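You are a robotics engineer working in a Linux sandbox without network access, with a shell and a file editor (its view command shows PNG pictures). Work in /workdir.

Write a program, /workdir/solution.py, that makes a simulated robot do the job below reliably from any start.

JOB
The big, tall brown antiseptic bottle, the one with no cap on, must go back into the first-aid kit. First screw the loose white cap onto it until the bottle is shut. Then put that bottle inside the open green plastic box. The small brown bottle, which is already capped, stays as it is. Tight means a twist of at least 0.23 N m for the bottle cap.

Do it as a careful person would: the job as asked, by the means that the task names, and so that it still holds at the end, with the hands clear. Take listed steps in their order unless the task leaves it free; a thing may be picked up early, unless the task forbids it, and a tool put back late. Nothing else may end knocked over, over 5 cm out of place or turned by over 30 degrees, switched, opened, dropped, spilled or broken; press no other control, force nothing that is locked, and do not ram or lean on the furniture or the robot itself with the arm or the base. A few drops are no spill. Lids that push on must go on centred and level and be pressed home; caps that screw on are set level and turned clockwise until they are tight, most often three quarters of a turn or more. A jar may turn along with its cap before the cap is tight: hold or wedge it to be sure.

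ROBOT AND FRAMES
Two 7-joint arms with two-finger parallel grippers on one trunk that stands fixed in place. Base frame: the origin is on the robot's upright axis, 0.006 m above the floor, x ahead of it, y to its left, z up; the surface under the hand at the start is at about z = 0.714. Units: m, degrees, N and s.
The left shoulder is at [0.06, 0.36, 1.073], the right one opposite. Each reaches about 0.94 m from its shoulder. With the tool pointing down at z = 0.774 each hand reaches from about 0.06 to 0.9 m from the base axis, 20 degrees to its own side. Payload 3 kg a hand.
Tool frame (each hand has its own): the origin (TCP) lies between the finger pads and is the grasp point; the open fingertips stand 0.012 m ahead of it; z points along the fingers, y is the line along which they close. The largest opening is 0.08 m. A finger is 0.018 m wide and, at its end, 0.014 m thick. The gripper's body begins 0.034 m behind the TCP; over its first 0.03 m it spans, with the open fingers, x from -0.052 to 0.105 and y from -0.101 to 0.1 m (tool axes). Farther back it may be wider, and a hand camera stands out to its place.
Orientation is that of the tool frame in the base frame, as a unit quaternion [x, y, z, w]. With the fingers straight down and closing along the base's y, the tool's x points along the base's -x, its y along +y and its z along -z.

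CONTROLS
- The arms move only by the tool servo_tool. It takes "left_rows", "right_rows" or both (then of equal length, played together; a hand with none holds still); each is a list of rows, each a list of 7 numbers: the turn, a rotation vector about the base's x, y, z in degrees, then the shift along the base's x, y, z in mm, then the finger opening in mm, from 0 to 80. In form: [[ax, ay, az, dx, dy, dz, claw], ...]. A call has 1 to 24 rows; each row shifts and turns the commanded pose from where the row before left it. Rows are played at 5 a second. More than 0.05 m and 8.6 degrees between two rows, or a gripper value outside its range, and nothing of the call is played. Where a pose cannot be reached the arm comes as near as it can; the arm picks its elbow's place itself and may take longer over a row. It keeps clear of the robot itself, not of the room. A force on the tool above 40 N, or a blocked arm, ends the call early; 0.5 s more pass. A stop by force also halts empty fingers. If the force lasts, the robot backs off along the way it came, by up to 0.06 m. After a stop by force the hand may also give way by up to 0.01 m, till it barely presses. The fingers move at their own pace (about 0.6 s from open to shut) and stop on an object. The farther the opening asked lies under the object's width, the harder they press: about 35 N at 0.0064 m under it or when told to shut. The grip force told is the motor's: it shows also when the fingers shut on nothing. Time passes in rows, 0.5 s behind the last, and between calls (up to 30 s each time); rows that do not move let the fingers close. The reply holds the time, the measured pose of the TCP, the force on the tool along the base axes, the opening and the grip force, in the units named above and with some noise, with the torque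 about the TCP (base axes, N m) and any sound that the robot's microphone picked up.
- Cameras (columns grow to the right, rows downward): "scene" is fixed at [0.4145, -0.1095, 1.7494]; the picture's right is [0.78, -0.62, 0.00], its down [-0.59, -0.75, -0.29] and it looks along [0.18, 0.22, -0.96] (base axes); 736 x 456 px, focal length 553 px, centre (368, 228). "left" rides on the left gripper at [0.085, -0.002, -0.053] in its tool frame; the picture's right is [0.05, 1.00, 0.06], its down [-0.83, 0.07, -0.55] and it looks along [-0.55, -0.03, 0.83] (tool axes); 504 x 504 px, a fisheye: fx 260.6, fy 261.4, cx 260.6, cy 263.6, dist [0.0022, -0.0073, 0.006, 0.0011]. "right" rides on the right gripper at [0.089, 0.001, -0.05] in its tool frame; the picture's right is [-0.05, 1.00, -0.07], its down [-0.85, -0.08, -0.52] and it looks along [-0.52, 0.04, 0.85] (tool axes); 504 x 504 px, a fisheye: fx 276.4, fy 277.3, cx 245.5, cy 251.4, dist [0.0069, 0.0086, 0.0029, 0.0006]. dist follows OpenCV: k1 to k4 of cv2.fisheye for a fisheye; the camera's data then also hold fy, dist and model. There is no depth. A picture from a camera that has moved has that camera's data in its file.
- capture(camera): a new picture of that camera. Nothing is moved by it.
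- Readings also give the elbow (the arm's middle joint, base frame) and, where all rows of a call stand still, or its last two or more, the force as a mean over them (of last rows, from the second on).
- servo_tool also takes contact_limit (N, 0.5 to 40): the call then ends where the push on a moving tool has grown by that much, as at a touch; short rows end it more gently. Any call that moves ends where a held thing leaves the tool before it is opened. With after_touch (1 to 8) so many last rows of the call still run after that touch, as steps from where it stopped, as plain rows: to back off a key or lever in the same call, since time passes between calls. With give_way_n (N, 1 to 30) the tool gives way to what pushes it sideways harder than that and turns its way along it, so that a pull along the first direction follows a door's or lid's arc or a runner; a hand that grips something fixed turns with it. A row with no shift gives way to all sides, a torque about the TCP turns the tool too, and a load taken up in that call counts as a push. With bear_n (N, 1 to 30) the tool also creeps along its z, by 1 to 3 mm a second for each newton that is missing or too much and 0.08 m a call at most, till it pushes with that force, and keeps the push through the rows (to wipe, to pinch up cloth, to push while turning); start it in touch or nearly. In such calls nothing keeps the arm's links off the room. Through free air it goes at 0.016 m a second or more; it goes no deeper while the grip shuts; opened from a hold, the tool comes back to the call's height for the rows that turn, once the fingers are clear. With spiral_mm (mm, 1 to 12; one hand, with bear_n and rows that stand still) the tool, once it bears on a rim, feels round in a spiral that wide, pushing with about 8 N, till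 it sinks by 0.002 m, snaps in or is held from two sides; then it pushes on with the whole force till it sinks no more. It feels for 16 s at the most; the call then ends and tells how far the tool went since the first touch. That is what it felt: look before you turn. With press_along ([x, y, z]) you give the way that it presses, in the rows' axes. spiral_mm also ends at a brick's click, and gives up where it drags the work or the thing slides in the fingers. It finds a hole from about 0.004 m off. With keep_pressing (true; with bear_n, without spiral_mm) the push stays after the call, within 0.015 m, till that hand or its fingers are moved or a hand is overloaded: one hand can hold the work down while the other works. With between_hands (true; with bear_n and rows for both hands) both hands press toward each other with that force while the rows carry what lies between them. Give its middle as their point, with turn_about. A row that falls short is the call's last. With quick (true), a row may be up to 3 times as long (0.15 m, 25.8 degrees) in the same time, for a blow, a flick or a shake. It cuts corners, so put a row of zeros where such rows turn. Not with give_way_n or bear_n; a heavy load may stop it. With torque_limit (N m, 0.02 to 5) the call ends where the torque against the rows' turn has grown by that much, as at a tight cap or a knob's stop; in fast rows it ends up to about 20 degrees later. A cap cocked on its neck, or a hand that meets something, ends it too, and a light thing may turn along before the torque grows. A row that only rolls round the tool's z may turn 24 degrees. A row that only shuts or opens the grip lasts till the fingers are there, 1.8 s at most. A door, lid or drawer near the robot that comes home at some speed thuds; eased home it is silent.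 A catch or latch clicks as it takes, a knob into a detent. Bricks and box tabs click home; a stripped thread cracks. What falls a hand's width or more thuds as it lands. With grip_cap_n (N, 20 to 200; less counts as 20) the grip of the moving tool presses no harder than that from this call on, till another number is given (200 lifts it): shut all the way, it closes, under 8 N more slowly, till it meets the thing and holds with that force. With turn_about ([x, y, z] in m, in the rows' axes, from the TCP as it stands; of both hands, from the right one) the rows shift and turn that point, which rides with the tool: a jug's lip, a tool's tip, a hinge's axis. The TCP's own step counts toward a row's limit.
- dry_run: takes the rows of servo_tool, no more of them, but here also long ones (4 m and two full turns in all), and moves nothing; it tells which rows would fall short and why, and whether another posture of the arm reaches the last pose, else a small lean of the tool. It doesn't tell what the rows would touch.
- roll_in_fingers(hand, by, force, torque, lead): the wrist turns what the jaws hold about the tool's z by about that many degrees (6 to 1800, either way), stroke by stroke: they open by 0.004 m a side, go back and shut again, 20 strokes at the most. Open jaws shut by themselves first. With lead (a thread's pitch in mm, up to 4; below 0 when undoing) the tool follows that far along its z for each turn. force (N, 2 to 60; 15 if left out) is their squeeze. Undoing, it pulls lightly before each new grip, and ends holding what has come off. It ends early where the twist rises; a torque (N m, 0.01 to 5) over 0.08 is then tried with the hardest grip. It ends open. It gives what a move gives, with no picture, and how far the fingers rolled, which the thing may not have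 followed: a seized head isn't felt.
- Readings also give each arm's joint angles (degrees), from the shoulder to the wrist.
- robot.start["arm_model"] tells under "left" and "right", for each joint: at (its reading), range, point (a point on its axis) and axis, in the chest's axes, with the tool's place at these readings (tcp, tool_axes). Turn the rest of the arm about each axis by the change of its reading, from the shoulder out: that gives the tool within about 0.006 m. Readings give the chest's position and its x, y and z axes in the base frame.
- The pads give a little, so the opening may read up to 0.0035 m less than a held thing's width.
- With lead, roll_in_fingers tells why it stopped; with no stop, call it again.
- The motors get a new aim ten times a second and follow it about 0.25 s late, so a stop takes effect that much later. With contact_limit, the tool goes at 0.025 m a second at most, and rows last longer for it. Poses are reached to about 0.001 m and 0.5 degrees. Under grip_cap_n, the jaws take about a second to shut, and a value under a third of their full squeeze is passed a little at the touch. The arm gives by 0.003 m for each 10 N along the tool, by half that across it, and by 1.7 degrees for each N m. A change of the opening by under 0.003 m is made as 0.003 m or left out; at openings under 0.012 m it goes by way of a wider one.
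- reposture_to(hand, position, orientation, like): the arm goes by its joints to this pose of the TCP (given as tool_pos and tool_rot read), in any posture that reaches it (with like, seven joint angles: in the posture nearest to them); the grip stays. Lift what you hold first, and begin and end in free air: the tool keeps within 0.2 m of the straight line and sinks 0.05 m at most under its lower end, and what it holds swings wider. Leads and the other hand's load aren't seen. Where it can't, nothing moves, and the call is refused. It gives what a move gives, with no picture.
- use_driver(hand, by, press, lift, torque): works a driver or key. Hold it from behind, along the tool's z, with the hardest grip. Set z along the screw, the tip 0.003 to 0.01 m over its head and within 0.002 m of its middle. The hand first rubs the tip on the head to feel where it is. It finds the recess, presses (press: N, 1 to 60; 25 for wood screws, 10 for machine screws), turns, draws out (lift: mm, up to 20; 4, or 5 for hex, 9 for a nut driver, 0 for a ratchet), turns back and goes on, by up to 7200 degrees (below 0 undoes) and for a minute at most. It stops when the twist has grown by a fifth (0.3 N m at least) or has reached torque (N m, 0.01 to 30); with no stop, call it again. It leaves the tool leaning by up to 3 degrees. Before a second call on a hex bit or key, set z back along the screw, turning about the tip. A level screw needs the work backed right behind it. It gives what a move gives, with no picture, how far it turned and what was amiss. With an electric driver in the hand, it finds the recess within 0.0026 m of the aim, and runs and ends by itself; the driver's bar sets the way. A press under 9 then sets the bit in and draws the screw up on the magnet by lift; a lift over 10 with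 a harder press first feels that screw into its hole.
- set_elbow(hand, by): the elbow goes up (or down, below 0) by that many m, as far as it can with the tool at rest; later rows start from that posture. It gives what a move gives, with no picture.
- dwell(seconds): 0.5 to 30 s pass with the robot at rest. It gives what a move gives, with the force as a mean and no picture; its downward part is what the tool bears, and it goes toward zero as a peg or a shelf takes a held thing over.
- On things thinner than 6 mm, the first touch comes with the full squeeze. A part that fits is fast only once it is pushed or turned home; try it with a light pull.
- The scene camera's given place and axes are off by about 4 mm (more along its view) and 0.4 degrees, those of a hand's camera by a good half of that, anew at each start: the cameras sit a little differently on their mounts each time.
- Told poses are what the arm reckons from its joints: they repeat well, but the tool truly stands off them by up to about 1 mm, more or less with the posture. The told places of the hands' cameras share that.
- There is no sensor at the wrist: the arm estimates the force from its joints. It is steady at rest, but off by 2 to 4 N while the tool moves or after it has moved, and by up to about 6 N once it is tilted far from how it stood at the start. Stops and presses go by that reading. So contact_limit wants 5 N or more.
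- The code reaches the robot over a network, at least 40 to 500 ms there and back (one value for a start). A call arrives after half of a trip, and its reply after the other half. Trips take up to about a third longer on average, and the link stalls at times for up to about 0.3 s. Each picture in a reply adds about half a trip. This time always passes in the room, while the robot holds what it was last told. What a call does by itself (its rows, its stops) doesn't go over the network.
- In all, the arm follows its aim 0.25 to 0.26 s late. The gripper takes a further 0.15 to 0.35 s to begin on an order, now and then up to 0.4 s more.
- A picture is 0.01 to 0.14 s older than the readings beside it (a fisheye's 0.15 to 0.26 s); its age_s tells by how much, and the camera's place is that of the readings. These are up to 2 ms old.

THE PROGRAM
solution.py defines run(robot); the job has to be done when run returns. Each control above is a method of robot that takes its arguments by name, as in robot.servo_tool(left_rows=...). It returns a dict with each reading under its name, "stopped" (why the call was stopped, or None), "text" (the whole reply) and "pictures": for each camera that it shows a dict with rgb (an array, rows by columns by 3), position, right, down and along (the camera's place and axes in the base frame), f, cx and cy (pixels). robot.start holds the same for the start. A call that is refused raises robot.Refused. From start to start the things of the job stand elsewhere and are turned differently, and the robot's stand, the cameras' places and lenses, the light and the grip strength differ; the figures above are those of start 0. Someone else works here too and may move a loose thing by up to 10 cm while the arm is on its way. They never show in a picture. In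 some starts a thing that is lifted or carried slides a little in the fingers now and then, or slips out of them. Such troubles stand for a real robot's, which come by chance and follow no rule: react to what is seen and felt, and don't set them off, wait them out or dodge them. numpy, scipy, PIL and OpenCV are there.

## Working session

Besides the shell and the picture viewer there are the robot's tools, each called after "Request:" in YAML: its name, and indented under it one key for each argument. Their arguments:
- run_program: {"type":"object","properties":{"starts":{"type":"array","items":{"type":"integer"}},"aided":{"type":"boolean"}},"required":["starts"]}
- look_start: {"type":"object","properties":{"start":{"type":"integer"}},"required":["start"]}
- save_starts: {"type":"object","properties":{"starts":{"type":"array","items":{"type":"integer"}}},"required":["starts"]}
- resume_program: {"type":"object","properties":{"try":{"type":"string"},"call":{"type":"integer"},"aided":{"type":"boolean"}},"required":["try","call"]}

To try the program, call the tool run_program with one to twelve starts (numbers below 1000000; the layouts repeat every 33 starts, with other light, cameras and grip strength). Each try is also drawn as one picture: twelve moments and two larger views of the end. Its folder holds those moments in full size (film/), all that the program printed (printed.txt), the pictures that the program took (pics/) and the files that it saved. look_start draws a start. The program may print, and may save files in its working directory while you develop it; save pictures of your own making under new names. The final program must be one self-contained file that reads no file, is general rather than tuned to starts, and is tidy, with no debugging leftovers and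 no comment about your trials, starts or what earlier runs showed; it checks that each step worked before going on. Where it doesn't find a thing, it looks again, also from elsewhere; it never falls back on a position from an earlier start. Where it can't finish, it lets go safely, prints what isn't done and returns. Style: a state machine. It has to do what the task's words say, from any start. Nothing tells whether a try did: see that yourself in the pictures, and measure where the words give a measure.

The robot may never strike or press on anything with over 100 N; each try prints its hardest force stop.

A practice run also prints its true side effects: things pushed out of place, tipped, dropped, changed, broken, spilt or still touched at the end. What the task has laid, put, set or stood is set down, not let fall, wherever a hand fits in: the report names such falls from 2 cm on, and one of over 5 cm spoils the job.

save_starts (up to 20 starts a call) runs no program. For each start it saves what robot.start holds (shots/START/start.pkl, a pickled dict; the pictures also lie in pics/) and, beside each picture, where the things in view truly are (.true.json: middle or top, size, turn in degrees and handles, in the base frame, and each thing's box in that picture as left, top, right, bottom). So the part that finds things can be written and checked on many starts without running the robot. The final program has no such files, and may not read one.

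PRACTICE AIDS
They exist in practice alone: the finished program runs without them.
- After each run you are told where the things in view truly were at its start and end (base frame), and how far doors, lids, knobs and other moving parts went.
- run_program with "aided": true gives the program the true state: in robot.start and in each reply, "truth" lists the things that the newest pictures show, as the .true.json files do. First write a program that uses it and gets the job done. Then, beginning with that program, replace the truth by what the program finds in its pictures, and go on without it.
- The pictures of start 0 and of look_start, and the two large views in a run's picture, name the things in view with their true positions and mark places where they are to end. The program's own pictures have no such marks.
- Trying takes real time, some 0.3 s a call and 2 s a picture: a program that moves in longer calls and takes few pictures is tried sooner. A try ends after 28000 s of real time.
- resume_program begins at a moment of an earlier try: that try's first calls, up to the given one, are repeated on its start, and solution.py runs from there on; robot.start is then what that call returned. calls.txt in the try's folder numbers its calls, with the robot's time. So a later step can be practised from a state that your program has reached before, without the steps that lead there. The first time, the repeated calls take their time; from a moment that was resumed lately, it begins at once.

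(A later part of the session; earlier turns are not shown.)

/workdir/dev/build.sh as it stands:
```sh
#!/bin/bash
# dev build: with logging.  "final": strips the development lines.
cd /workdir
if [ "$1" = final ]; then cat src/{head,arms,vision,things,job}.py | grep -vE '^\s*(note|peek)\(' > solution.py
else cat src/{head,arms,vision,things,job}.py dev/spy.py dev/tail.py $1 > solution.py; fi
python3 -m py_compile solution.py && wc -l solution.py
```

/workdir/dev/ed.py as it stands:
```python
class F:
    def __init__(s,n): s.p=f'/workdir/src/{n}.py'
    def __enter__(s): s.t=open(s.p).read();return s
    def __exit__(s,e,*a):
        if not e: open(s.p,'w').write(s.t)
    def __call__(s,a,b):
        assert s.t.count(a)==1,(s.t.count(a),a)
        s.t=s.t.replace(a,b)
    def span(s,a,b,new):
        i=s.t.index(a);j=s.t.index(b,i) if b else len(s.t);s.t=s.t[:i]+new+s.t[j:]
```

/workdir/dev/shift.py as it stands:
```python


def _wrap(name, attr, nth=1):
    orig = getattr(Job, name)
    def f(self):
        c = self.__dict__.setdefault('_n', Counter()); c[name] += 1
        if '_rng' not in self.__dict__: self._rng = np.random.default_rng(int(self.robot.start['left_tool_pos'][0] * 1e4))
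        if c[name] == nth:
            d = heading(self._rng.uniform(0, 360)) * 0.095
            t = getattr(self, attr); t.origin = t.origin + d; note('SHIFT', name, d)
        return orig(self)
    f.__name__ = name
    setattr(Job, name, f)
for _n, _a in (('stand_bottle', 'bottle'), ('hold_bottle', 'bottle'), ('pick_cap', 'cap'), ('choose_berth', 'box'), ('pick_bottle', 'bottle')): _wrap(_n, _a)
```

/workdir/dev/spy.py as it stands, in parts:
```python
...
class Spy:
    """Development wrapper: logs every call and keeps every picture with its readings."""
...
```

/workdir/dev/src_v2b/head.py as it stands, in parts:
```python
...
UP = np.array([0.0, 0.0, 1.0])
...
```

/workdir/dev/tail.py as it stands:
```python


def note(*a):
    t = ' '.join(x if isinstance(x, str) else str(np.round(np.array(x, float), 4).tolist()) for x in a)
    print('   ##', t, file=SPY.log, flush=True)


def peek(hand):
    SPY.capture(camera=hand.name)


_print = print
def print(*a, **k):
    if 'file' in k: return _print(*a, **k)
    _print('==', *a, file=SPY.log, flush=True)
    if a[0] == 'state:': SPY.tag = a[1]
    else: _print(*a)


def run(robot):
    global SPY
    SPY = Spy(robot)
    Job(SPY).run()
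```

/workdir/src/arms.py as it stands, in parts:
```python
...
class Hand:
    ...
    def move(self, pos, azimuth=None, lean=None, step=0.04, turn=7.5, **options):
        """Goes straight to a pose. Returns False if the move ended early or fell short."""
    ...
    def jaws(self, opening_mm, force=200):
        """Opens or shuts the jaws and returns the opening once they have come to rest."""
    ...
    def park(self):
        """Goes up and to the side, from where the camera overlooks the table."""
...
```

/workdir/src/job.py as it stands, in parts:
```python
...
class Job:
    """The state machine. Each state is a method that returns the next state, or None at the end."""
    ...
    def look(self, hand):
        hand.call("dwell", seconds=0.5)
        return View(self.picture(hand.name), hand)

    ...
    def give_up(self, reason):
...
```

```bash
cd /workdir && dev/st.sh runs/023_*; awk '/state: check_shut/{p=1} p' runs/023_start2031/log.txt | cut -c1-420 | grep -v "dwell\|capture" | tail -60; echo; awk '/state: pick_bottle/{p=1} p' runs/022_start2031/log.txt | cut -c1-420 | head -30
```

```text
2014: F S stand_bottle DROP check_bottle S hold_bottle check_bottle H seat_cap (z0 s0) check_seat (7.4) screw_cap [6,1,-2,4,0,30,37] check_shut (3.1) choose_berth pick_bottle check_bottle END
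2025: F S S hold_bottle check_bottle H seat_cap (z-1 s0) check_seat (7.7) screw_cap [-4,0,-1,3,-1,26,32,26,21,36] check_shut (4.0) choose_berth pick_bottle check_bottle END
2027: F S S hold_bottle check_bottle H seat_cap (z1 s0) check_seat (7.9) screw_cap [0,0,0,6,19,33,32] check_shut (4.1) choose_berth pick_bottle REACH check_bottle END
2030: F S find_bottle S hold_bottle check_bottle H seat_cap (z-2 s-1) check_seat (7.7) screw_cap [2,9,-10,-8,-4,36,38] check_shut (3.9) choose_berth pick_bottle check_bottle END
2031: F S S hold_bottle check_bottle H seat_cap DROP check_cap H seat_cap DROP check_cap clear_cap fetch_cap check_cap clear_cap fetch_cap DROP check_cap H seat_cap (z1 s-0) check_seat (7.6) screw_cap [-3,0,2,-8,-2,42] check_shut (3.5) choose_berth pick_bottle REACH
2032: F S S hold_bottle check_bottle H seat_cap (z-1 s-2) check_seat (7.9) screw_cap [-4,0,1,-2,-4,12,34,38] check_shut (3.7) choose_berth pick_bottle check_bottle END
== state: check_shut
369 522.8 servo l {} [0.4707, -0.1799, 0.9647] F [-1.5, 0.2, 0.7] Tz 0.11 -0.25 w 0.08 0.0 q [10, 41, 53, 92, -36, 64, -56] 
372 527.0 servo l {} [0.4322, -0.18, 0.9648] F [-0.2, 0.5, 0.5] Tz -0.1 -0.23 w 0.08 0.0 q [19, 31, 42, 99, -24, 58, 20] 
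375 530.1 servo l {} [0.4507, -0.2027, 0.9399] F [1.1, 1.0, 0.9] Tz 0.01 -0.44 w 0.08 0.0 q [18, 41, 46, 91, -33, 61, -16] 
   ## study [0.4512, -0.2026, 0.8605] 1.0144 [1.0, 0.9375, 0.9167]
   ## shut [0.0906, -0.6999, 3.4966]
378 532.4 servo r {} [0.4517, -0.2144, 0.8082] F [-0.9, 1.3, 7.6] Tz -0.48 -0.05 w 0.0294 31.1 q [15, 22, -14, 143, 85, 66, -164] 
379 534.4 servo r {'grip_ca': 200} [0.4516, -0.2145, 0.8082] F [-1.2, -0.3, 1.7] Tz -0.42 -0.05 w 0.08 0.0 q [15, 22, -14, 143, 85, 66, -164] 
380 535.5 servo r {} [0.4513, -0.2838, 0.8469] F [-0.7, 0.6, -0.5] Tz -0.31 0.02 w 0.08 0.0 q [10, 16, -20, 145, 73, 70, -160] 
381 536.7 servo r {} [0.4517, -0.2837, 0.9637] F [1.5, 0.2, 1.0] Tz -0.24 0.02 w 0.08 0.0 q [10, -4, -21, 149, 62, 70, -143] 
382 539.3 servo r {} [0.5612, -0.3602, 1.1231] F [1.1, 1.6, 0.2] Tz -0.05 -0.02 w 0.08 0.0 q [5, -10, -5, 122, 0, 67, -89] 
== state: choose_berth
   ## SHIFT choose_berth [-0.067, 0.0674, 0.0]
383 540.1 servo l {} [0.4519, -0.2025, 0.9557] F [-0.6, 0.7, 1.3] Tz -0.07 0.02 w 0.08 0.0 q [17, 40, 47, 91, -32, 63, -16] 
384 544.1 servo l {} [0.7007, 0.1005, 0.9556] F [-0.2, 0.3, 0.4] Tz 0.05 -0.1 w 0.08 0.1 q [-25, 35, 44, 111, -82, 11, -121] 
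385 545.0 servo l {} [0.7007, 0.1001, 0.9362] F [0.2, 0.5, -0.2] Tz 0.11 0.0 w 0.08 0.0 q [-22, 37, 41, 110, -87, 10, -116] 
   ## box [0.8532, -0.0276, 0.7259] -2.4653 [0.7069] 1.0007
   ## berth [0.06, 0.028, 0.003]
== state: pick_bottle
   ## SHIFT pick_bottle [0.0928, 0.0204, 0.0]
388 dry ['left_rows'] left hand would fall short: row 6, 7 (row 6: the arm is stretched; short by 0.029 m and 2.0 degrees; no clear posture reaches the last pose from here)
389 dry ['left_rows'] left hand would fall short: row 6, 7 (row 6: the arm is stretched; short by 0.065 m and 4.0 degrees; no clear posture reaches the last pose from here)
390 dry ['left_rows'] left hand would fall short: row 6, 7 (row 6: the arm is stretched; short by 0.022 m and 1.0 degrees; no clear posture reaches the last pose from here)
391 dry ['left_rows'] left hand would fall short: row 7 (row 7: the arm is stretched; short by 0.079 m and 7.0 degrees; no clear posture reaches the last pose from here)
392 dry ['left_rows'] left hand would fall short: row 7, 8 (row 7: the arm is stretched; short by 0.087 m and 6.0 degrees; no clear posture reaches the last pose from here)
393 dry ['left_rows'] left hand would fall short: row 6, 7 (row 6: the arm is stretched; short by 0.092 m and 6.0 degrees; no clear posture reaches the last pose from here)
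394 dry ['left_rows'] left hand would fall short: row 7 (row 7: the arm is stretched; short by 0.068 m and 6.0 degrees; no clear posture reaches the last pose from here)
== Stopped, as the box is out of reach. Not done: the bottle is not seen in the box.
395 548.3 servo l {} [0.7, 0.0998, 0.9601] F [-0.9, 1.9, 0.7] Tz -0.02 0.03 w 0.08 0.1 q [-25, 34, 44, 111, -80, 11, -122] 
396 552.4 servo l {} [0.5598, 0.2996, 1.1204] F [1.0, 0.3, 0.5] Tz -0.05 0.07 w 0.08 0.1 q [-43, -14, 46, 121, 11, 68, -91] 
397 554.6 repos l {} [0.56, 0.3006, 1.1192] F [0.0, 0.4, -0.1] Tz 0.05 0.24 w 0.08 0.1 q [5, -9, 1, 122, 0, 67, -83] 

== state: pick_bottle
178 dry ['left_rows'] every row is in reach
   ## carrying 40.0 0.0
179 258.5 servo l {} [0.7809, 0.0277, 0.9564] F [0.0, 0.5, 0.5] Tz 0.06 0.0 w 0.0796 0.1 q [3, 41, 21, 93, -41, 9, -153] 
180 261.9 servo l {} [0.4405, -0.2409, 0.9557] F [-0.6, 0.9, 1.2] Tz -0.18 -0.03 w 0.0796 0.0 q [68, 67, -5, 30, -24, 109, -50] ['left hand out of reach, approached as far as the arm can: row 13 (row 13: the arm is stretched; short by 0.012 m and 2.0 degrees)']
181 263.1 dwell r {'seconds': 0.5} [0.5601, -0.3598, 1.1202] F [0.0, 1.2, 0.5] Tz 0.04 -0.21 w 0.0797 0.1 q [16, -10, -15, 122, -2, 67, -87] 
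182 capture 36 left pick_bottle []
183 264.5 servo l {} [0.4433, -0.2193, 0.8763] F [-0.7, 2.3, 2.1] Tz -0.14 0.22 w 0.0525 0.1 q [66, 61, -4, 51, -24, 96, -43] 
184 266.5 servo l {'contact': 12} [0.451, -0.2012, 0.8531] F [-0.6, 0.9, 1.6] Tz -0.02 0.21 w 0.0525 0.0 q [65, 59, -4, 59, -25, 90, -41] 
185 267.8 servo l {'grip_ca': 200} [0.4511, -0.2013, 0.853] F [-0.6, 0.9, 1.5] Tz -0.02 0.21 w 0.0325 0.1 q [65, 59, -4, 59, -25, 90, -41] 
186 269.2 servo l {'grip_ca': 20} [0.451, -0.2013, 0.853] F [-0.6, 1.0, 1.6] Tz 0.0 0.21 w 0.023 18.7 q [65, 59, -4, 59, -25, 90, -41] 
187 270.6 servo l {'grip_ca': 200} [0.451, -0.2013, 0.853] F [-0.7, 0.9, 1.5] Tz -0.02 0.21 w 0.023 32.0 q [65, 59, -4, 59, -25, 90, -41] 
== state: stow_bottle
188 272.2 servo l {} [0.4508, -0.2015, 0.955] F [-0.4, 0.4, 0.6] Tz -0.02 0.21 w 0.023 32.4 q [66, 52, -4, 57, -25, 99, -45] 
189 277.7 servo l {} [0.6216, -0.1156, 0.9542] F [-1.3, 0.4, -0.2] Tz -0.16 -0.07 w 0.023 31.7 q [51, 37, -5, 86, -44, 56, -75] 
190 283.1 servo l {} [0.7936, -0.0304, 0.9553] F [-0.5, 0.2, -1.3] Tz 0.1 -0.08 w 0.023 32.5 q [24, 45, 4, 79, -44, 21, -124] 
191 285.7 servo l {} [0.8644, 0.0057, 0.9554] F [-1.3, -0.1, -1.2] Tz 0.18 0.01 w 0.023 32.0 q [8, 58, 23, 63, -36, 22, -161] 
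192 286.9 dwell r {'seconds': 0.5} [0.5601, -0.3598, 1.1201] F [0.4, 0.6, 0.9] Tz 0.01 0.29 w 0.0797 0.1 q [16, -10, -15, 122, -2, 67, -87] 
193 capture 37 left stow_bottle []
   ## box [0.8574, -0.028, 0.7261] -2.9086 [0.925] 0.9977
194 288.0 servo l {} [0.8644, 0.0058, 0.955] F [-0.6, -0.5, -1.6] Tz 0.31 0.0 w 0.023 31.6 q [8, 58, 23, 63, -36, 22, -161] 
195 289.6 servo l {} [0.8651, 0.0058, 0.883] F [-0.1, 0.9, 0.2] Tz 0.19 0.01 w 0.023 31.9 q [10, 65, 20, 60, -38, 18, -159] 
196 293.4 servo l {'contact': 8} [0.865, 0.0062, 0.856] F [-1.6, 2.4, 5.7] Tz 0.28 -0.02 w 0.023 31.5 q [10, 69, 19, 58, -38, 16, -159] 
197 295.1 servo l {'grip_ca': 200} [0.8649, 0.0061, 0.8561] F [-0.9, 1.9, 1.1] Tz 0.22 -0.02 w 0.0471 0.2 q [10, 69, 19, 58, -38, 16, -159] 
198 296.8 servo l {} [0.829, 0.0222, 0.897] F [0.1, -0.4, 0.0] Tz 0.21 -0.03 w 0.0471 0.0 q [8, 55, 17, 77, -41, 11, -152] 
== state: check_stowed
199 298.2 servo l {} [0.8297, 0.0218, 0.9282] F [0.5, 1.4, 0.4] Tz -0.08 -0.09 w 0.08 0.1 q [7, 52, 19, 78, -40, 14, -154] 
200 299.3 dwell r {'seconds': 0.5} [0.5601, -0.3597, 1.1202] F [0.4, 1.0, 1.4] Tz -0.08 -0.09 w 0.0797 0.2 q [16, -10, -15, 122, -2, 67, -87] 
201 capture 38 left check_stowed []
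202 300.7 servo l {} [0.7381, 0.0623, 0.977] F [-0.4, 0.0, -0.6] Tz 0.16 0.04 w 0.08 0.1 q [3, 30, 18, 106, -44, 5, -145] 
```

```bash
cd /workdir && grep -h "## carrying" runs/0{14,17,18,19,22,23}_*/log.txt | sort | uniq -c; cat > /tmp/e.py <<'P'
exec(open('/workdir/dev/ed.py').read())
with F('job') as f:
    f('''            return self.give_up("the box is out of reach")
''','''            return self.bring_nearer
''')
    f('''    def stow_bottle(self):''','''    def bring_nearer(self):
        """Has the bottle stood on the spare spot, where the left hand has more ways to take it."""
        if self.work_spot is self.spare_spot:
            return self.give_up("the box is out of reach")
        self.left.park()
        self.work_spot = self.spare_spot
        return self.check_bottle

    def stow_bottle(self):''')
P
python3 /tmp/e.py; dev/build.sh dev/shift.py; awk '/SHIFT stand/{p=1} p' runs/023_start2030/log.txt | cut -c1-200 | grep -v dwell | head -30
```

```text
     37    ## carrying 40.0 0.0
1304 solution.py
   ## SHIFT stand_bottle [-0.0208, -0.0927, 0.0]
37 45.1 servo l {} [0.6319, 0.0994, 0.9603] F [-1.0, -1.8, 1.2] Tz -0.16 -0.31 w 0.0799 0.1 q [35, 20, -12, 107, 5, 52, -69] 
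38 47.1 servo l {} [0.5597, 0.2999, 1.119] F [-0.1, -0.7, -0.1] Tz 0.0 -0.13 w 0.0799 0.0 q [31, -10, -22, 122, -4, 67, -79] 
39 48.6 repos l {} [0.56, 0.2998, 1.1203] F [0.4, -2.0, 1.9] Tz -0.06 -0.1 w 0.0799 0.1 q [7, -9, 0, 122, 0, 67, -82] 
40 dry ['right_rows'] every row is in reach
41 52.2 servo r {} [0.6103, 0.0108, 0.9587] F [-0.5, 0.1, 0.5] Tz -0.17 -0.09 w 0.0799 0.2 q [24, 26, 10, 98, -5, 55, -134] 
42 53.7 servo r {} [0.6108, 0.0115, 0.9305] F [-1.2, 0.3, -0.1] Tz -0.08 0.04 w 0.0799 0.1 q [24, 29, 10, 99, -6, 52, -133] 
44 capture 13 right stand_bottle []
== state: check_bottle
45 55.8 servo r {} [0.61, 0.0114, 0.9598] F [0.0, 0.1, 0.1] Tz -0.21 0.0 w 0.0799 0.0 q [24, 26, 10, 98, -5, 55, -134] 
46 58.6 servo r {} [0.5599, -0.3601, 1.1198] F [-0.5, 1.6, -0.1] Tz 0.02 -0.03 w 0.0799 0.1 q [5, -10, -5, 122, 0, 67, -89] 
47 61.0 servo l {} [0.6106, 0.0117, 0.9575] F [-1.7, -0.8, 1.0] Tz 0.09 -0.34 w 0.0799 0.1 q [22, 25, 11, 101, -5, 54, -54] 
49 capture 14 left check_bottle []
50 64.0 servo l {} [0.6101, 0.0719, 1.0177] F [-0.6, -0.4, 1.0] Tz -0.04 -0.29 w 0.0799 0.1 q [23, 15, 4, 106, -1, 57, -16] 
52 capture 15 left check_bottle []
53 66.1 servo r {} [0.5599, -0.3598, 1.1199] F [-1.5, 0.8, 0.4] Tz -0.29 0.02 w 0.0799 0.0 q [5, -10, -5, 122, 0, 67, -89] 
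54 68.0 servo l {} [0.5598, 0.3002, 1.1197] F [0.5, -1.4, 0.7] Tz -0.12 -0.21 w 0.0799 0.1 q [10, -9, -3, 122, 0, 67, -83] 
56 capture 16 left check_bottle []
58 capture 17 right check_bottle []
59 capture 18 scene check_bottle []
== state: plan
== state: find_bottle
   ## bottle guess [0.632, 0.103, 0.7249] 5.0303 [0.0, 0.0, 1.0]
60 79.1 servo l {} [0.6321, 0.1032, 0.9578] F [-0.6, -2.0, -0.1] Tz 0.08 -0.15 w 0.0799 0.1 q [20, 20, 4, 108, -1, 51, -64] 
62 capture 19 left find_bottle []
63 82.1 servo l {} [0.6506, 0.1272, 0.9587] F [-1.2, -2.1, 1.1] Tz 0.0 -0.08 w 0.0799 0.0 q [12, 22, 9, 106, -4, 52, -106] 
65 capture 20 left find_bottle []
66 86.1 servo l {} [0.6123, 0.127, 0.9591] F [0.9, -1.7, 1.3] Tz -0.08 -0.09 w 0.0799 0.0 q [22, 15, 0, 114, 0, 48, -27] 
68 capture 21 left find_bottle []
69 89.1 servo l {} [0.6311, 0.1036, 0.9335] F [0.5, -1.4, 1.2] Tz -0.06 -0.31 w 0.0799 0.0 q [20, 22, 4, 109, -2, 48, -64] 
```

Request:
run_program:
  starts: [2031,2007,2005,2009]

```text
start 2031: the program ran to its end; ended at 600 s after 422 calls; force stops 0; side effects: none; picture: runs/024_start2031/film.png
truly, at the start (base frame, m): antiseptic bottle middle [0.615, -0.032, 0.791], turned 157.0 degrees; first-aid box middle [0.857, -0.028, 0.762], turned -92.0 degrees; tablet strip middle [0.714, -0.168, 0.738], turned -100.0 degrees; plaster pack middle [0.704, -0.166, 0.731], turned -100.0 degrees; bottle cap middle [0.588, 0.036, 0.736], turned -133.0 degrees; tube cap middle [0.829, -0.198, 0.736], turned 3.0 degrees; ointment tube middle [0.827, -0.16, 0.731], turned 3.0 degrees; antiseptic bottle middle [0.775, -0.024, 0.741], turned -2.0 degrees; tablet strip middle [0.748, 0.094, 0.728], turned 1.0 degrees; medicine spoon middle [0.824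, -0.079, 0.732], turned -91.0 degrees; crepe bandage middle [0.879, -0.152, 0.747]; tape spool middle [0.809, 0.114, 0.739], turned -93.0 degrees; bottle cap middle [0.777, 0.019, 0.741], turned -2.0 degrees; vitamin strip middle [0.834, -0.04, 0.731], turned -92.0 degrees
truly, at the end (base frame, m): antiseptic bottle middle [0.865, 0.006, 0.794], turned -2.0 degrees; first-aid box middle [0.857, -0.028, 0.762], turned -92.0 degrees
The load has slipped out of the right hand.
The load has slipped out of the left hand.
The cap took a twist of 0.42 N m.
The load has slipped out of the right hand.
Done: the bottle is shut and in the box.

start 2007: the program ran to its end; ended at 480 s after 310 calls; force stops 0; side effects: none; picture: runs/024_start2007/film.png
truly, at the start (base frame, m): antiseptic bottle middle [0.686, -0.102, 0.781], turned -82.0 degrees; first-aid box middle [0.895, -0.003, 0.752], turned -95.0 degrees; bottle cap middle [0.644, 0.075, 0.725], turned -102.0 degrees; tablet strip middle [0.793, 0.124, 0.717], turned -2.0 degrees; plaster pack middle [0.786, -0.114, 0.72], turned -95.0 degrees; tablet strip middle [0.796, -0.116, 0.728], turned -95.0 degrees
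truly, at the end (base frame, m): antiseptic bottle middle [0.904, 0.03, 0.784], turned 174.0 degrees; first-aid box middle [0.895, -0.004, 0.752], turned -95.0 degrees
The cap took a twist of 0.39 N m.
Done: the bottle is shut and in the box.

start 2005: the program ran to its end; ended at 458 s after 292 calls; force stops 0; side effects: none; picture: runs/024_start2005/film.png
truly, at the start (base frame, m): antiseptic bottle middle [0.463, -0.05, 0.78], turned 111.0 degrees; first-aid box middle [0.838, -0.084, 0.751], turned -95.0 degrees; tablet strip middle [0.736, 0.043, 0.716], turned -2.0 degrees; tape spool middle [0.797, 0.06, 0.727], turned -96.0 degrees; bottle cap middle [0.574, -0.024, 0.724], turned -145.0 degrees; eye drop carton middle [0.836, 0.05, 0.728], turned -98.0 degrees; tablet strip middle [0.711, -0.238, 0.726], turned -80.0 degrees; plaster pack middle [0.701, -0.239, 0.719], turned -80.0 degrees; cotton wool wad middle [0.808, 0.008, 0.723]; short tablet strip middle [0.782, -0.021, 0.732], turned 84.0 degrees; bottle cap middle [0.76, -0.033, 0.729], turned -5.0 degrees; cut tablet strip middle [0.791, -0.05, 0.719], turned -95.0 degrees; tube cap middle [0.801, -0.251, 0.724], turned 0.0 degrees; antiseptic bottle middle [0.756, -0.076, 0.729], turned -5.0 degrees; ointment tube middle [0.801, -0.214, 0.719], turned 0.0 degrees; cotton bud pouch middle [0.911, 0.036, 0.721]
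truly, at the end (base frame, m): antiseptic bottle middle [0.847, -0.051, 0.783], turned -6.0 degrees; first-aid box middle [0.838, -0.084, 0.751], turned -95.0 degrees; tablet strip middle [0.711, -0.238, 0.726], turned -80.0 degrees; plaster pack middle [0.701, -0.239, 0.719], turned -80.0 degrees
The cap took a twist of 0.40 N m.
Done: the bottle is shut and in the box.

start 2009: the program ran to its end; ended at 893 s after 520 calls; force stops 0; side effects: none; picture: runs/024_start2009/film.png
truly, at the start (base frame, m): antiseptic bottle middle [0.45, -0.289, 0.795], turned 113.0 degrees; first-aid box middle [0.847, -0.026, 0.766], turned -92.0 degrees; bottle cap middle [0.596, 0.026, 0.74], turned -106.0 degrees; tablet strip middle [0.738, 0.095, 0.732], turned 2.0 degrees; bottle cap middle [0.767, 0.021, 0.744], turned -2.0 degrees; antiseptic bottle middle [0.765, -0.022, 0.745], turned -2.0 degrees; plaster pack middle [0.704, -0.137, 0.734], turned -121.0 degrees; short tablet strip middle [0.788, 0.034, 0.748], turned 88.0 degrees; tablet strip middle [0.712, -0.143, 0.742], turned -121.0 degrees; tape spool middle [0.798, 0.116, 0.741], turned 88.0 degrees; cut tablet strip middle [0.799, 0.006, 0.735], turned -92.0 degrees; cotton wool wad middle [0.814, 0.066, 0.738]
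truly, at the end (base frame, m): antiseptic bottle middle [0.855, 0.009, 0.798], turned -2.0 degrees; first-aid box middle [0.847, -0.026, 0.766], turned -92.0 degrees
truly, parts that move: right bench drawer slides from 0 (shut) to 330 (open) mm: 0 at the start, 0 to 0 on the way, 0 at the end
The cap took a twist of 0.47 N m.
The load has slipped out of the right hand.
The load has slipped out of the right hand.
The load has slipped out of the right hand.
Done: the bottle is shut and in the box.
```

```bash
cd /workdir; dev/st.sh runs/024_*; awk '/state: bring_nearer/{p=1} p' runs/024_start2009/log.txt | grep -v "dwell\|capture" | cut -c1-260 | grep "==\|##\|left the\|stopped\|heard\|reach" | head -90
```

```text
2005: F S S hold_bottle check_bottle H seat_cap (z-1 s1) check_seat (7.9) screw_cap [0,-2,-1,2,8,22,22,32,40] check_shut (4.0) choose_berth pick_bottle REACH check_bottle END
2007: F S REACH S hold_bottle check_bottle H seat_cap (z-0 s-0) check_seat (8.1) screw_cap [-4,0,-6,-2,-6,28,39] check_shut (3.7) choose_berth pick_bottle bring_nearer check_bottle S END
2009: F S S hold_bottle check_bottle H seat_cap (z0 s-1) check_seat (8.0) screw_cap [-8,0,0,2,11,18,36,20,47] check_shut (4.0) choose_berth pick_bottle bring_nearer check_bottle S find_bottle find_bottle REACH REACH stand_bottle DROP check_bottle stand_bottle DROP check_bottle stand_bottle DROP check_bottle S END
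2031: F S stand_bottle DROP check_bottle S hold_bottle check_bottle H seat_cap DROP check_cap H seat_cap (z-1 s-1) check_seat (7.6) screw_cap [4,0,-8,-4,-16,22,42] check_shut (3.7) choose_berth pick_bottle bring_nearer check_bottle stand_bottle DROP check_bottle S END
== state: bring_nearer
== state: check_bottle
   ## study [0.4502, -0.1965, 0.8641] 1.0092 [0.9792, 1.0, 1.0]
   ## bottle [0.4502, -0.1965, 0.7276] 88.4879 [0.875, 0.9151, 1.0]
== state: plan
== state: stand_bottle
253 dry ['right_rows'] every row is in reach
== state: check_bottle
== state: plan
== state: find_bottle
   ## bottle guess [0.3409, -0.5471, 0.7442] 3.7925 [-0.7071, -0.7071, 0.0]
   ## best [0.3193, -0.5268, 0.7586] -152.4232 [-0.8275, -0.5611, 0.022] [0.2857, 0.3373, 0.0805] [0.1918, 0.2089, 0.2119, 0.2345]
   ## bottle guess [0.3469, -0.5411, 0.7442] 3.313 [-0.7071, -0.7071, 0.0]
   ## best [0.3212, -0.5194, 0.7593] 16.336 [-0.7327, -0.6783, 0.0551] [0.3305, 0.2917, 0.0287] [0.173, 0.1742, 0.2014, 0.217]
   ## bottle guess [0.366, -0.48, 0.7262] 3.1337 [0.0, 0.0, 1.0]
   ## bottle guess [0.732, -0.128, 0.7202] 3.0011 [0.0, 0.0, 1.0]
   ## study [0.7387, -0.0994, 0.8667] 1.0227 [0.5, 0.0, 0.25]
   ## study [0.7839, -0.077, 0.8521] 1.0236 [0.1458, 0.1667, 0.5417]
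== state: find_bottle
   ## bottle guess [0.266, -0.69, 0.7552] 5.5561 [0.0, 1.0, 0.0]
   ## best [0.2781, -0.6575, 0.7481] 140.189 [0.0352, 0.9986, -0.0407] [0.2697, 0.473, 0.2356] [0.2352, 0.2503, 0.2733, 0.3261]
   ## bottle guess [0.3092, -0.1309, 0.7552] 4.9368 [-0.2588, -0.9659, 0.0]
356 610.7 servo r {} [0.2824, -0.4295, 0.961] F [0.2, -1.7, -1.1] Tz 0.01 0.22 w 0.0799 0.0 q [-73, -99, 64, 173, 65, 101, -157] ['right hand out of reach, approached as far as the arm can: row 10 (row 10: joint 2, 4 at its end (1 is at the shoulder); short by
359 613.8 servo r {} [0.2842, -0.42, 0.9613] F [0.9, -1.2, 0.8] Tz 0.0 0.22 w 0.0799 0.1 q [-71, -99, 64, 173, 65, 102, -156] ['right hand out of reach, approached as far as the arm can: row 1 (row 1: joint 2, 4 at its end (1 is at the shoulder); short by 0.02
   ## best [0.2663, -0.2523, 0.7461] -14.7969 [0.1006, 0.9949, 0.005] [0.3133, 0.34, 0.2229] [0.2402, 0.2432, 0.2508, 0.2921]
   ## bottle guess [0.277, -0.606, 0.7352] 4.4675 [0.0, 0.0, 1.0]
   ## study [0.2779, -0.6343, 0.8635] 1.0221 [1.0, 0.9792, 0.9583]
   ## bottle [0.2779, -0.6343, 0.727] 88.9296 [0.8846, 0.9245, 0.9375]
== state: plan
== state: stand_bottle
379 dry ['right_rows'] every row is in reach
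389 662.8 servo r {} [0.2902, -0.5872, 0.8801] F [-1.0, -1.0, -0.3] Tz -0.14 0.24 w 0.0132 0.1 q [-102, -32, 71, 165, 53, 39, -169] ['stopped in row 7 (right hand): the held thing left the tool; the commanded pose is now the measured one']
== The load has slipped out of the right hand.
== state: check_bottle
   ## study [0.284, -0.6098, 0.8642] 1.0202 [1.0, 0.9583, 0.9583]
   ## bottle [0.284, -0.6098, 0.7277] 88.0819 [0.8942, 0.9151, 0.9167]
== state: plan
== state: stand_bottle
406 dry ['right_rows'] every row is in reach
416 705.4 servo r {} [0.3119, -0.5051, 0.8803] F [-0.1, -0.3, -1.3] Tz -0.02 0.35 w 0.003 0.1 q [-79, -37, 66, 171, 56, 41, -155] ['stopped in row 14 (right hand): the held thing left the tool; the commanded pose is now the measured one']
== The load has slipped out of the right hand.
== state: check_bottle
   ## study [0.3071, -0.5283, 0.8657] 1.0052 [0.9375, 0.8958, 0.9583]
   ## bottle [0.3071, -0.5283, 0.7292] 87.0785 [0.8077, 0.8585, 0.9792]
== state: plan
== state: stand_bottle
431 dry ['right_rows'] every row is in reach
440 740.1 servo r {} [0.3071, -0.5278, 0.8822] F [0.7, -1.5, -0.5] Tz -0.04 0.17 w 0.0131 0.0 q [-83, -34, 63, 170, 53, 39, -156] ['stopped in row 5 (right hand): the held thing left the tool; the commanded pose is now the measured one']
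442 743.1 servo r {'contact': 8} [0.3077, -0.5287, 0.8775] F [0.0, -0.4, 1.1] Tz -0.07 0.18 w 0.0 26.6 q [-84, -32, 64, 170, 53, 37, -156] ["stopped in row 5 (right hand): the force on the tool changed by as much as was asked; the commanded pose now lies on th
== The load has slipped out of the right hand.
== state: check_bottle
   ## study [0.3077, -0.5261, 0.8645] 1.0132 [1.0, 0.9792, 1.0]
   ## bottle [0.3077, -0.5261, 0.728] 86.3013 [0.8558, 0.9151, 1.0]
== state: plan
== state: stand_bottle
457 dry ['right_rows'] every row is in reach
== state: check_bottle
   ## study [0.4496, 0.0123, 0.8644] 1.0056 [1.0, 0.9583, 1.0]
   ## bottle [0.4496, 0.0123, 0.7279] 88.957 [0.9151, 0.875, 1.0]
== state: plan
== state: choose_berth
   ## box [0.8475, -0.0251, 0.7279] -2.1392 [0.8958] 1.002
   ## berth [0.004, 0.0341, 0.003]
== state: pick_bottle
494 dry ['left_rows'] every row is in reach
   ## carrying 40.0 0.0
== state: stow_bottle
   ## box [0.8485, -0.0262, 0.7279] -2.0518 [0.8372] 0.9997
== state: check_stowed
== state: finish
== Done: the bottle is shut and in the box.
```

View /workdir/runs/024_start2009/film.png

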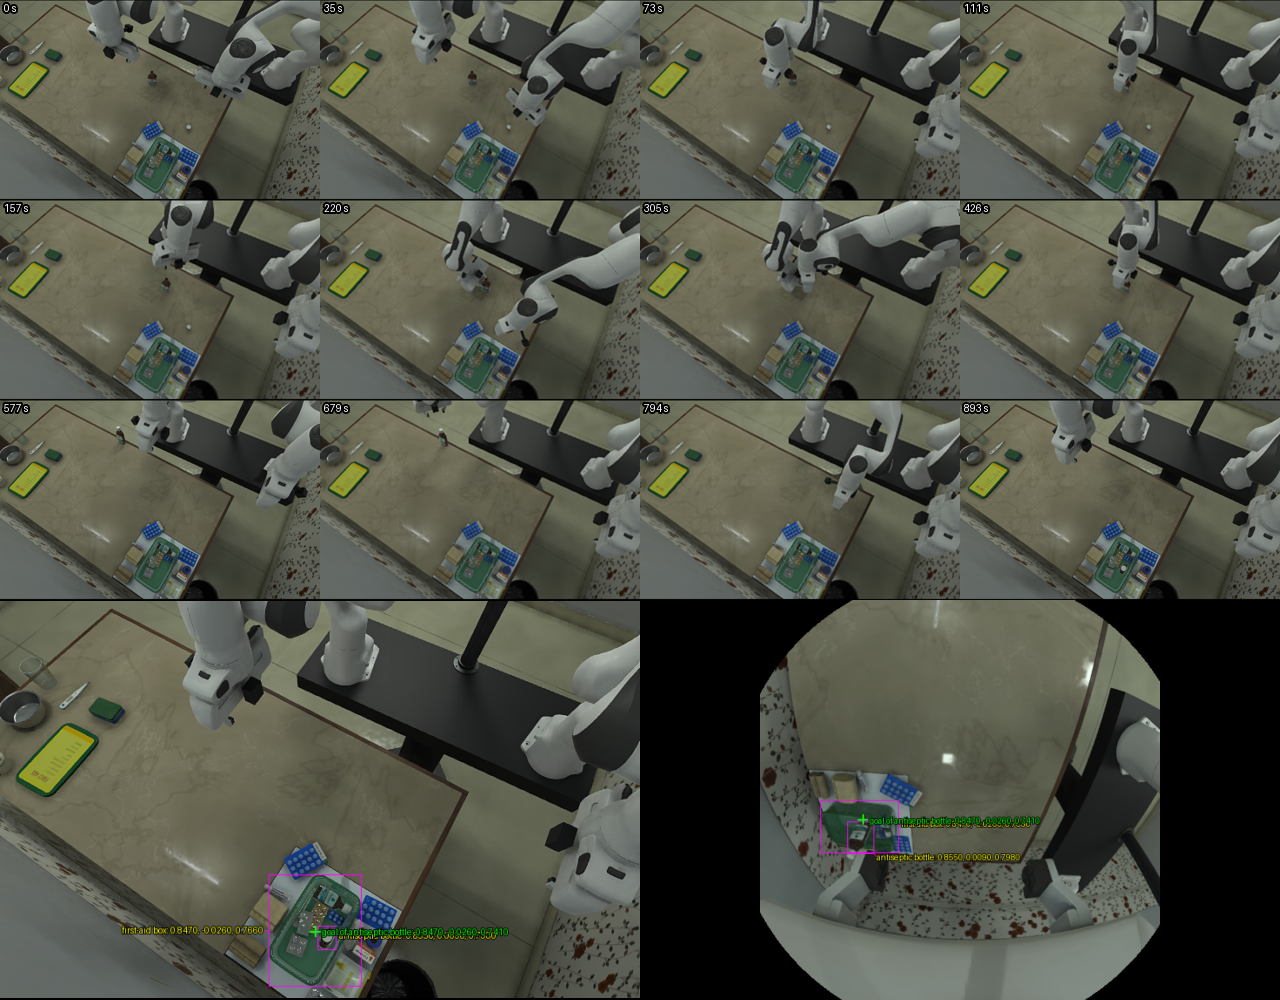

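```bash
cd /workdir && awk '/^253 dry/{p=1} p' runs/024_start2009/log.txt | cut -c1-330 | head -48; grep -n "^25[0-9]\|^26[0-9]" runs/024_start2009/calls.txt | cut -c1-200 | head -30
```

```text
253 dry ['right_rows'] every row is in reach
254 422.3 servo r {} [0.4505, -0.1969, 0.9359] F [-0.1, -0.8, 2.7] Tz 0.16 0.19 w 0.0798 0.0 q [28, -8, -5, 150, 0, 37, -65] 
255 423.6 dwell r {'seconds': 0.5} [0.4504, -0.197, 0.9359] F [-0.1, -0.8, 2.6] Tz 0.15 0.2 w 0.0798 0.1 q [28, -8, -5, 150, 0, 37, -65] 
256 capture 51 right stand_bottle []
257 426.0 servo r {} [0.4507, -0.1969, 0.886] F [1.1, -0.9, 1.7] Tz 0.12 0.2 w 0.0528 0.0 q [28, 0, -5, 152, 0, 28, -66] 
258 428.1 servo r {'contact': 12} [0.4507, -0.1968, 0.8561] F [-0.3, 0.1, 1.1] Tz 0.15 0.16 w 0.0528 0.0 q [28, 4, -5, 152, 1, 23, -67] 
259 429.4 servo r {'grip_ca': 200} [0.4507, -0.1969, 0.8562] F [-0.3, 0.1, 1.1] Tz 0.14 0.14 w 0.0328 0.0 q [28, 4, -5, 152, 1, 23, -67] 
260 431.1 servo r {'grip_ca': 20} [0.4506, -0.1969, 0.8562] F [-0.2, -0.1, 1.1] Tz 0.15 0.17 w 0.023 17.9 q [28, 4, -5, 152, 1, 23, -67] 
261 432.7 servo r {'grip_ca': 200} [0.4506, -0.1969, 0.8562] F [-0.2, -0.2, 1.1] Tz 0.15 0.17 w 0.023 36.3 q [28, 4, -5, 152, 1, 23, -67] 
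262 434.6 servo r {} [0.45, -0.1971, 0.8806] F [-0.8, 1.4, -2.1] Tz -0.06 0.15 w 0.0229 35.4 q [27, 0, -5, 152, 0, 28, -66] 
263 440.3 servo r {} [0.4503, -0.0108, 0.8818] F [-0.4, -1.0, -0.4] Tz -0.02 0.13 w 0.0229 35.9 q [37, 13, 3, 133, -1, 33, -47] 
264 441.7 servo r {} [0.4503, 0.0119, 0.8824] F [1.1, -2.0, -0.8] Tz 0.0 0.16 w 0.0229 35.3 q [39, 15, 4, 129, -1, 34, -45] 
265 442.8 servo r {} [0.4504, 0.0118, 0.8824] F [1.1, -1.8, -0.9] Tz -0.01 0.16 w 0.0229 35.0 q [38, 15, 4, 129, -1, 34, -45] 
266 446.5 servo r {'contact': 8} [0.4502, 0.0124, 0.8566] F [0.8, 0.0, 0.7] Tz 0.01 0.16 w 0.0229 35.7 q [41, 18, 2, 129, 0, 31, -45] 
267 448.0 servo r {'grip_ca': 200} [0.4501, 0.0124, 0.8563] F [0.5, 0.0, 1.1] Tz 0.01 0.15 w 0.0469 0.1 q [41, 18, 2, 129, 0, 31, -45] 
268 449.9 servo r {} [0.4502, 0.0115, 0.9165] F [1.0, 1.1, -0.8] Tz 0.0 0.17 w 0.0469 0.1 q [40, 11, 2, 129, 0, 39, -46] 
== state: check_bottle
269 451.1 servo r {} [0.4505, 0.0122, 0.96] F [-0.4, -0.6, -1.1] Tz -0.06 0.15 w 0.0799 0.0 q [40, 6, 3, 127, 0, 45, -46] 
270 454.2 servo r {} [0.5606, -0.361, 1.1207] F [-1.7, 0.6, -0.7] Tz 0.13 0.26 w 0.0799 0.1 q [19, -10, -18, 122, -3, 67, -87] 
271 457.0 servo l {} [0.4501, 0.0115, 0.959] F [-0.9, 1.4, -0.2] Tz 0.12 0.16 w 0.08 0.1 q [5, 5, 36, 130, -4, 45, -45] 
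272 458.5 dwell r {'seconds': 0.5} [0.5606, -0.36, 1.1204] F [1.1, -0.5, -1.1] Tz 0.16 0.12 w 0.0799 0.1 q [19, -10, -18, 122, -3, 67, -87] 
273 capture 52 left check_bottle []
274 461.3 servo l {} [0.4503, 0.0728, 1.0189] F [-0.9, -1.1, -1.0] Tz 0.12 0.0 w 0.08 0.1 q [2, -8, 32, 135, 6, 52, -13] 
275 462.7 dwell r {'seconds': 0.5} [0.5606, -0.36, 1.1204] F [-0.8, 1.1, -0.8] Tz -0.02 0.12 w 0.0799 0.0 q [19, -10, -18, 122, -3, 67, -87] 
276 capture 53 left check_bottle []
277 464.4 servo r {} [0.5606, -0.36, 1.1204] F [-0.8, 1.1, -0.8] Tz -0.02 0.13 w 0.0799 0.2 q [19, -10, -18, 122, -3, 67, -87] 
278 466.8 servo l {} [0.56, 0.3008, 1.1201] F [-0.8, 0.3, -0.7] Tz 0.1 -0.07 w 0.08 0.0 q [-4, -9, 10, 121, 1, 68, -84] 
279 468.2 dwell r {'seconds': 0.5} [0.5606, -0.3601, 1.1204] F [0.5, -0.3, -0.1] Tz -0.08 0.12 w 0.0799 0.0 q [19, -10, -18, 122, -3, 67, -87] 
280 capture 54 left check_bottle []
281 470.2 dwell r {'seconds': 0.5} [0.5606, -0.36, 1.1204] F [0.6, -0.2, -0.2] Tz -0.07 0.12 w 0.0799 0.0 q [19, -10, -18, 122, -3, 67, -87] 
282 capture 55 right check_bottle []
283 capture 56 scene check_bottle []
== state: plan
== state: find_bottle
   ## bottle guess [0.3409, -0.5471, 0.7442] 3.7925 [-0.7071, -0.7071, 0.0]
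284 480.8 servo r {} [0.2499, -0.605, 0.9595] F [0.5, -0.2, 1.4] Tz 0.07 0.21 w 0.0799 0.2 q [-23, -38, -34, 168, -27, 48, -52] 
285 482.1 servo r {} [0.25, -0.605, 0.9045] F [0.5, -0.9, 1.1] Tz 0.12 0.25 w 0.0799 0.1 q [-21, -27, -38, 170, -29, 35, -52] 
286 483.4 dwell r {'seconds': 0.5} [0.2503, -0.6052, 0.9046] F [0.4, -0.9, 1.5] Tz 0.11 0.23 w 0.0799 0.1 q [-21, -27, -38, 170, -29, 35, -52] 
287 capture 57 right find_bottle []
288 486.9 servo r {} [0.3022, -0.6414, 0.905] F [-2.3, 1.6, -1.4] Tz 0.15 0.21 w 0.0799 0.1 q [3, -19, -57, 159, -29, 35, -118] 
289 488.2 dwell r {'seconds': 0.5} [0.3023, -0.6418, 0.9049] F [-2.9, 1.8, -1.0] Tz 0.23 0.21 w 0.0799 0.0 q [3, -19, -57, 159, -29, 35, -118] 
290 capture 58 right find_bottle []
291 491.6 servo r {} [0.3543, -0.6054, 0.9046] F [-0.7, -0.9, 0.5] Tz 0.11 0.14 w 0.0799 0.0 q [23, -22, -68, 156, -35, 37, -174] 
292 493.0 dwell r {'seconds': 0.5} [0.3538, -0.6052, 0.9046] F [-0.6, -0.6, 0.7] Tz 0.13 0.15 w 0.0799 0.1 q [23, -22, -68, 156, -35, 37, -174] 
293 capture 59 right find_bottle []
   ## best [0.3193, -0.5268, 0.7586] -152.4232 [-0.8275, -0.5611, 0.022] [0.2857, 0.3373, 0.0805] [0.1918, 0.2089, 0.2119, 0.2345]
   ## bottle guess [0.3469, -0.5411, 0.7442] 3.313 [-0.7071, -0.7071, 0.0]
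294 498.8 servo r {} [0.3535, -0.6047, 0.9602] F [0.9, -0.6, -1.5] Tz 0.0 0.19 w 0.0799 0.1 q [15, -32, -58, 154, -36, 50, -172] 
250:250 418.6 s servo_tool
251:251 420.0 s dwell
252:252 420.4 s capture
253:253 421.2 s dry_run
254:254 422.3 s servo_tool
255:255 423.6 s dwell
256:256 424.0 s capture
257:257 426.0 s servo_tool
258:258 428.1 s servo_tool
259:259 429.4 s servo_tool
260:260 431.1 s servo_tool
261:261 432.7 s servo_tool
262:262 434.6 s servo_tool
263:263 440.3 s servo_tool
264:264 441.7 s servo_tool
265:265 442.8 s servo_tool
266:266 446.5 s servo_tool
267:267 448.0 s servo_tool
268:268 449.9 s servo_tool
269:269 451.1 s servo_tool
```

```bash
cd /workdir && cat dev/sn.py; ls runs/024_start2009/film; R=runs/024_start2009; python3 dev/sn.py /tmp/a.png 3 0.9 $R/snap51_* $R/snap52_* $R/snap53_* $R/snap54_* $R/snap55_* $R/snap56_*
```

```text
import pickle,sys,glob,numpy as np
from PIL import Image, ImageDraw
# usage: sn.py out cols scale snapfiles...
out,cols,scale=sys.argv[1],int(sys.argv[2]),float(sys.argv[3]);ims=[]
for f in sys.argv[4:]:
    d=pickle.load(open(f,'rb'))
    for c,p in d['pictures'].items():
        im=Image.fromarray(np.asarray(p['rgb'],np.uint8));im=im.resize((int(im.width*scale),int(im.height*scale)),Image.LANCZOS)
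        ImageDraw.Draw(im).text((3,3),f.replace('runs/','')[:-4],fill=(255,255,0));ims.append(im)
w=max(i.width for i in ims);h=max(i.height for i in ims);rows=(len(ims)+cols-1)//cols
M=Image.new('RGB',(w*cols,h*rows))
for k,i in enumerate(ims):M.paste(i,(k%cols*w,k//cols*h))
M.save(out)
00_0s.png
01_35s.png
02_73s.png
03_111s.png
04_157s.png
05_220s.png
06_305s.png
07_426s.png
08_577s.png
09_679s.png
10_794s.png
11_893s.png
```

View /tmp/a.png

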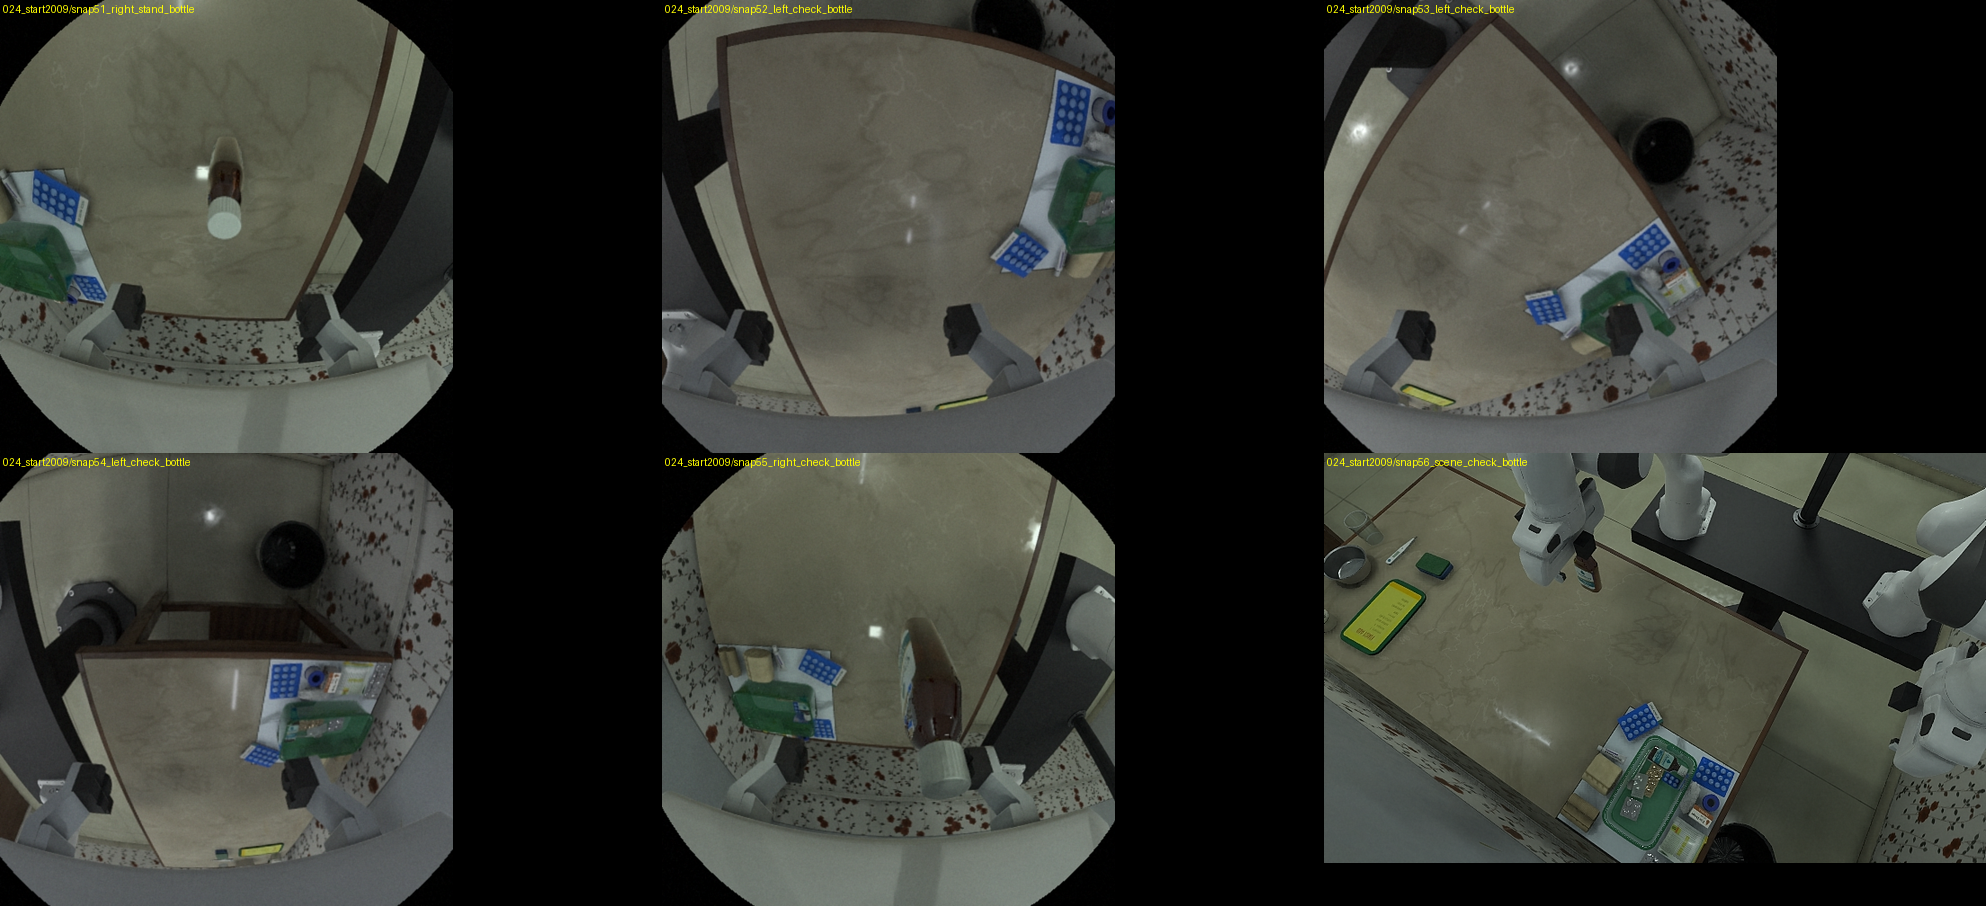

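```bash
cd /workdir && cat dev/resume_shut.py; cat > dev/stick.py <<'P'


def run(robot):
    global SPY
    SPY = Spy(robot)
    j = Job(SPY); h = j.right; h.claw = 47.0; p = h.goal.copy()
    def see(tag):
        SPY.tag = tag; j.look(h)
    see('open')
    h.move(p + UP * 0.012, step=0.005); see('up')
    h.move(p - UP * 0.006, step=0.002, contact_limit=10); see('down')
    h.move(p + UP * 0.012, step=0.005); see('up2')
    h.move(p, step=0.004)
    h.jaws(0, 20); h.jaws(47); see('regrip')
    h.move(p + UP * 0.012, step=0.005); see('up3')
P
dev/build.sh dev/stick.py
```

```text
_ft = Job.find_table
def find_table(self):
    _ft(self)
    self.shut = True; self.cap = Thing(CAP, [0, 0, 0]); self.first_views = list(self.views)
    self.table = TRUE_TABLE
    return self.plan
Job.find_table = find_table
TRUE_TABLE = 0.7295
1305 solution.py
```

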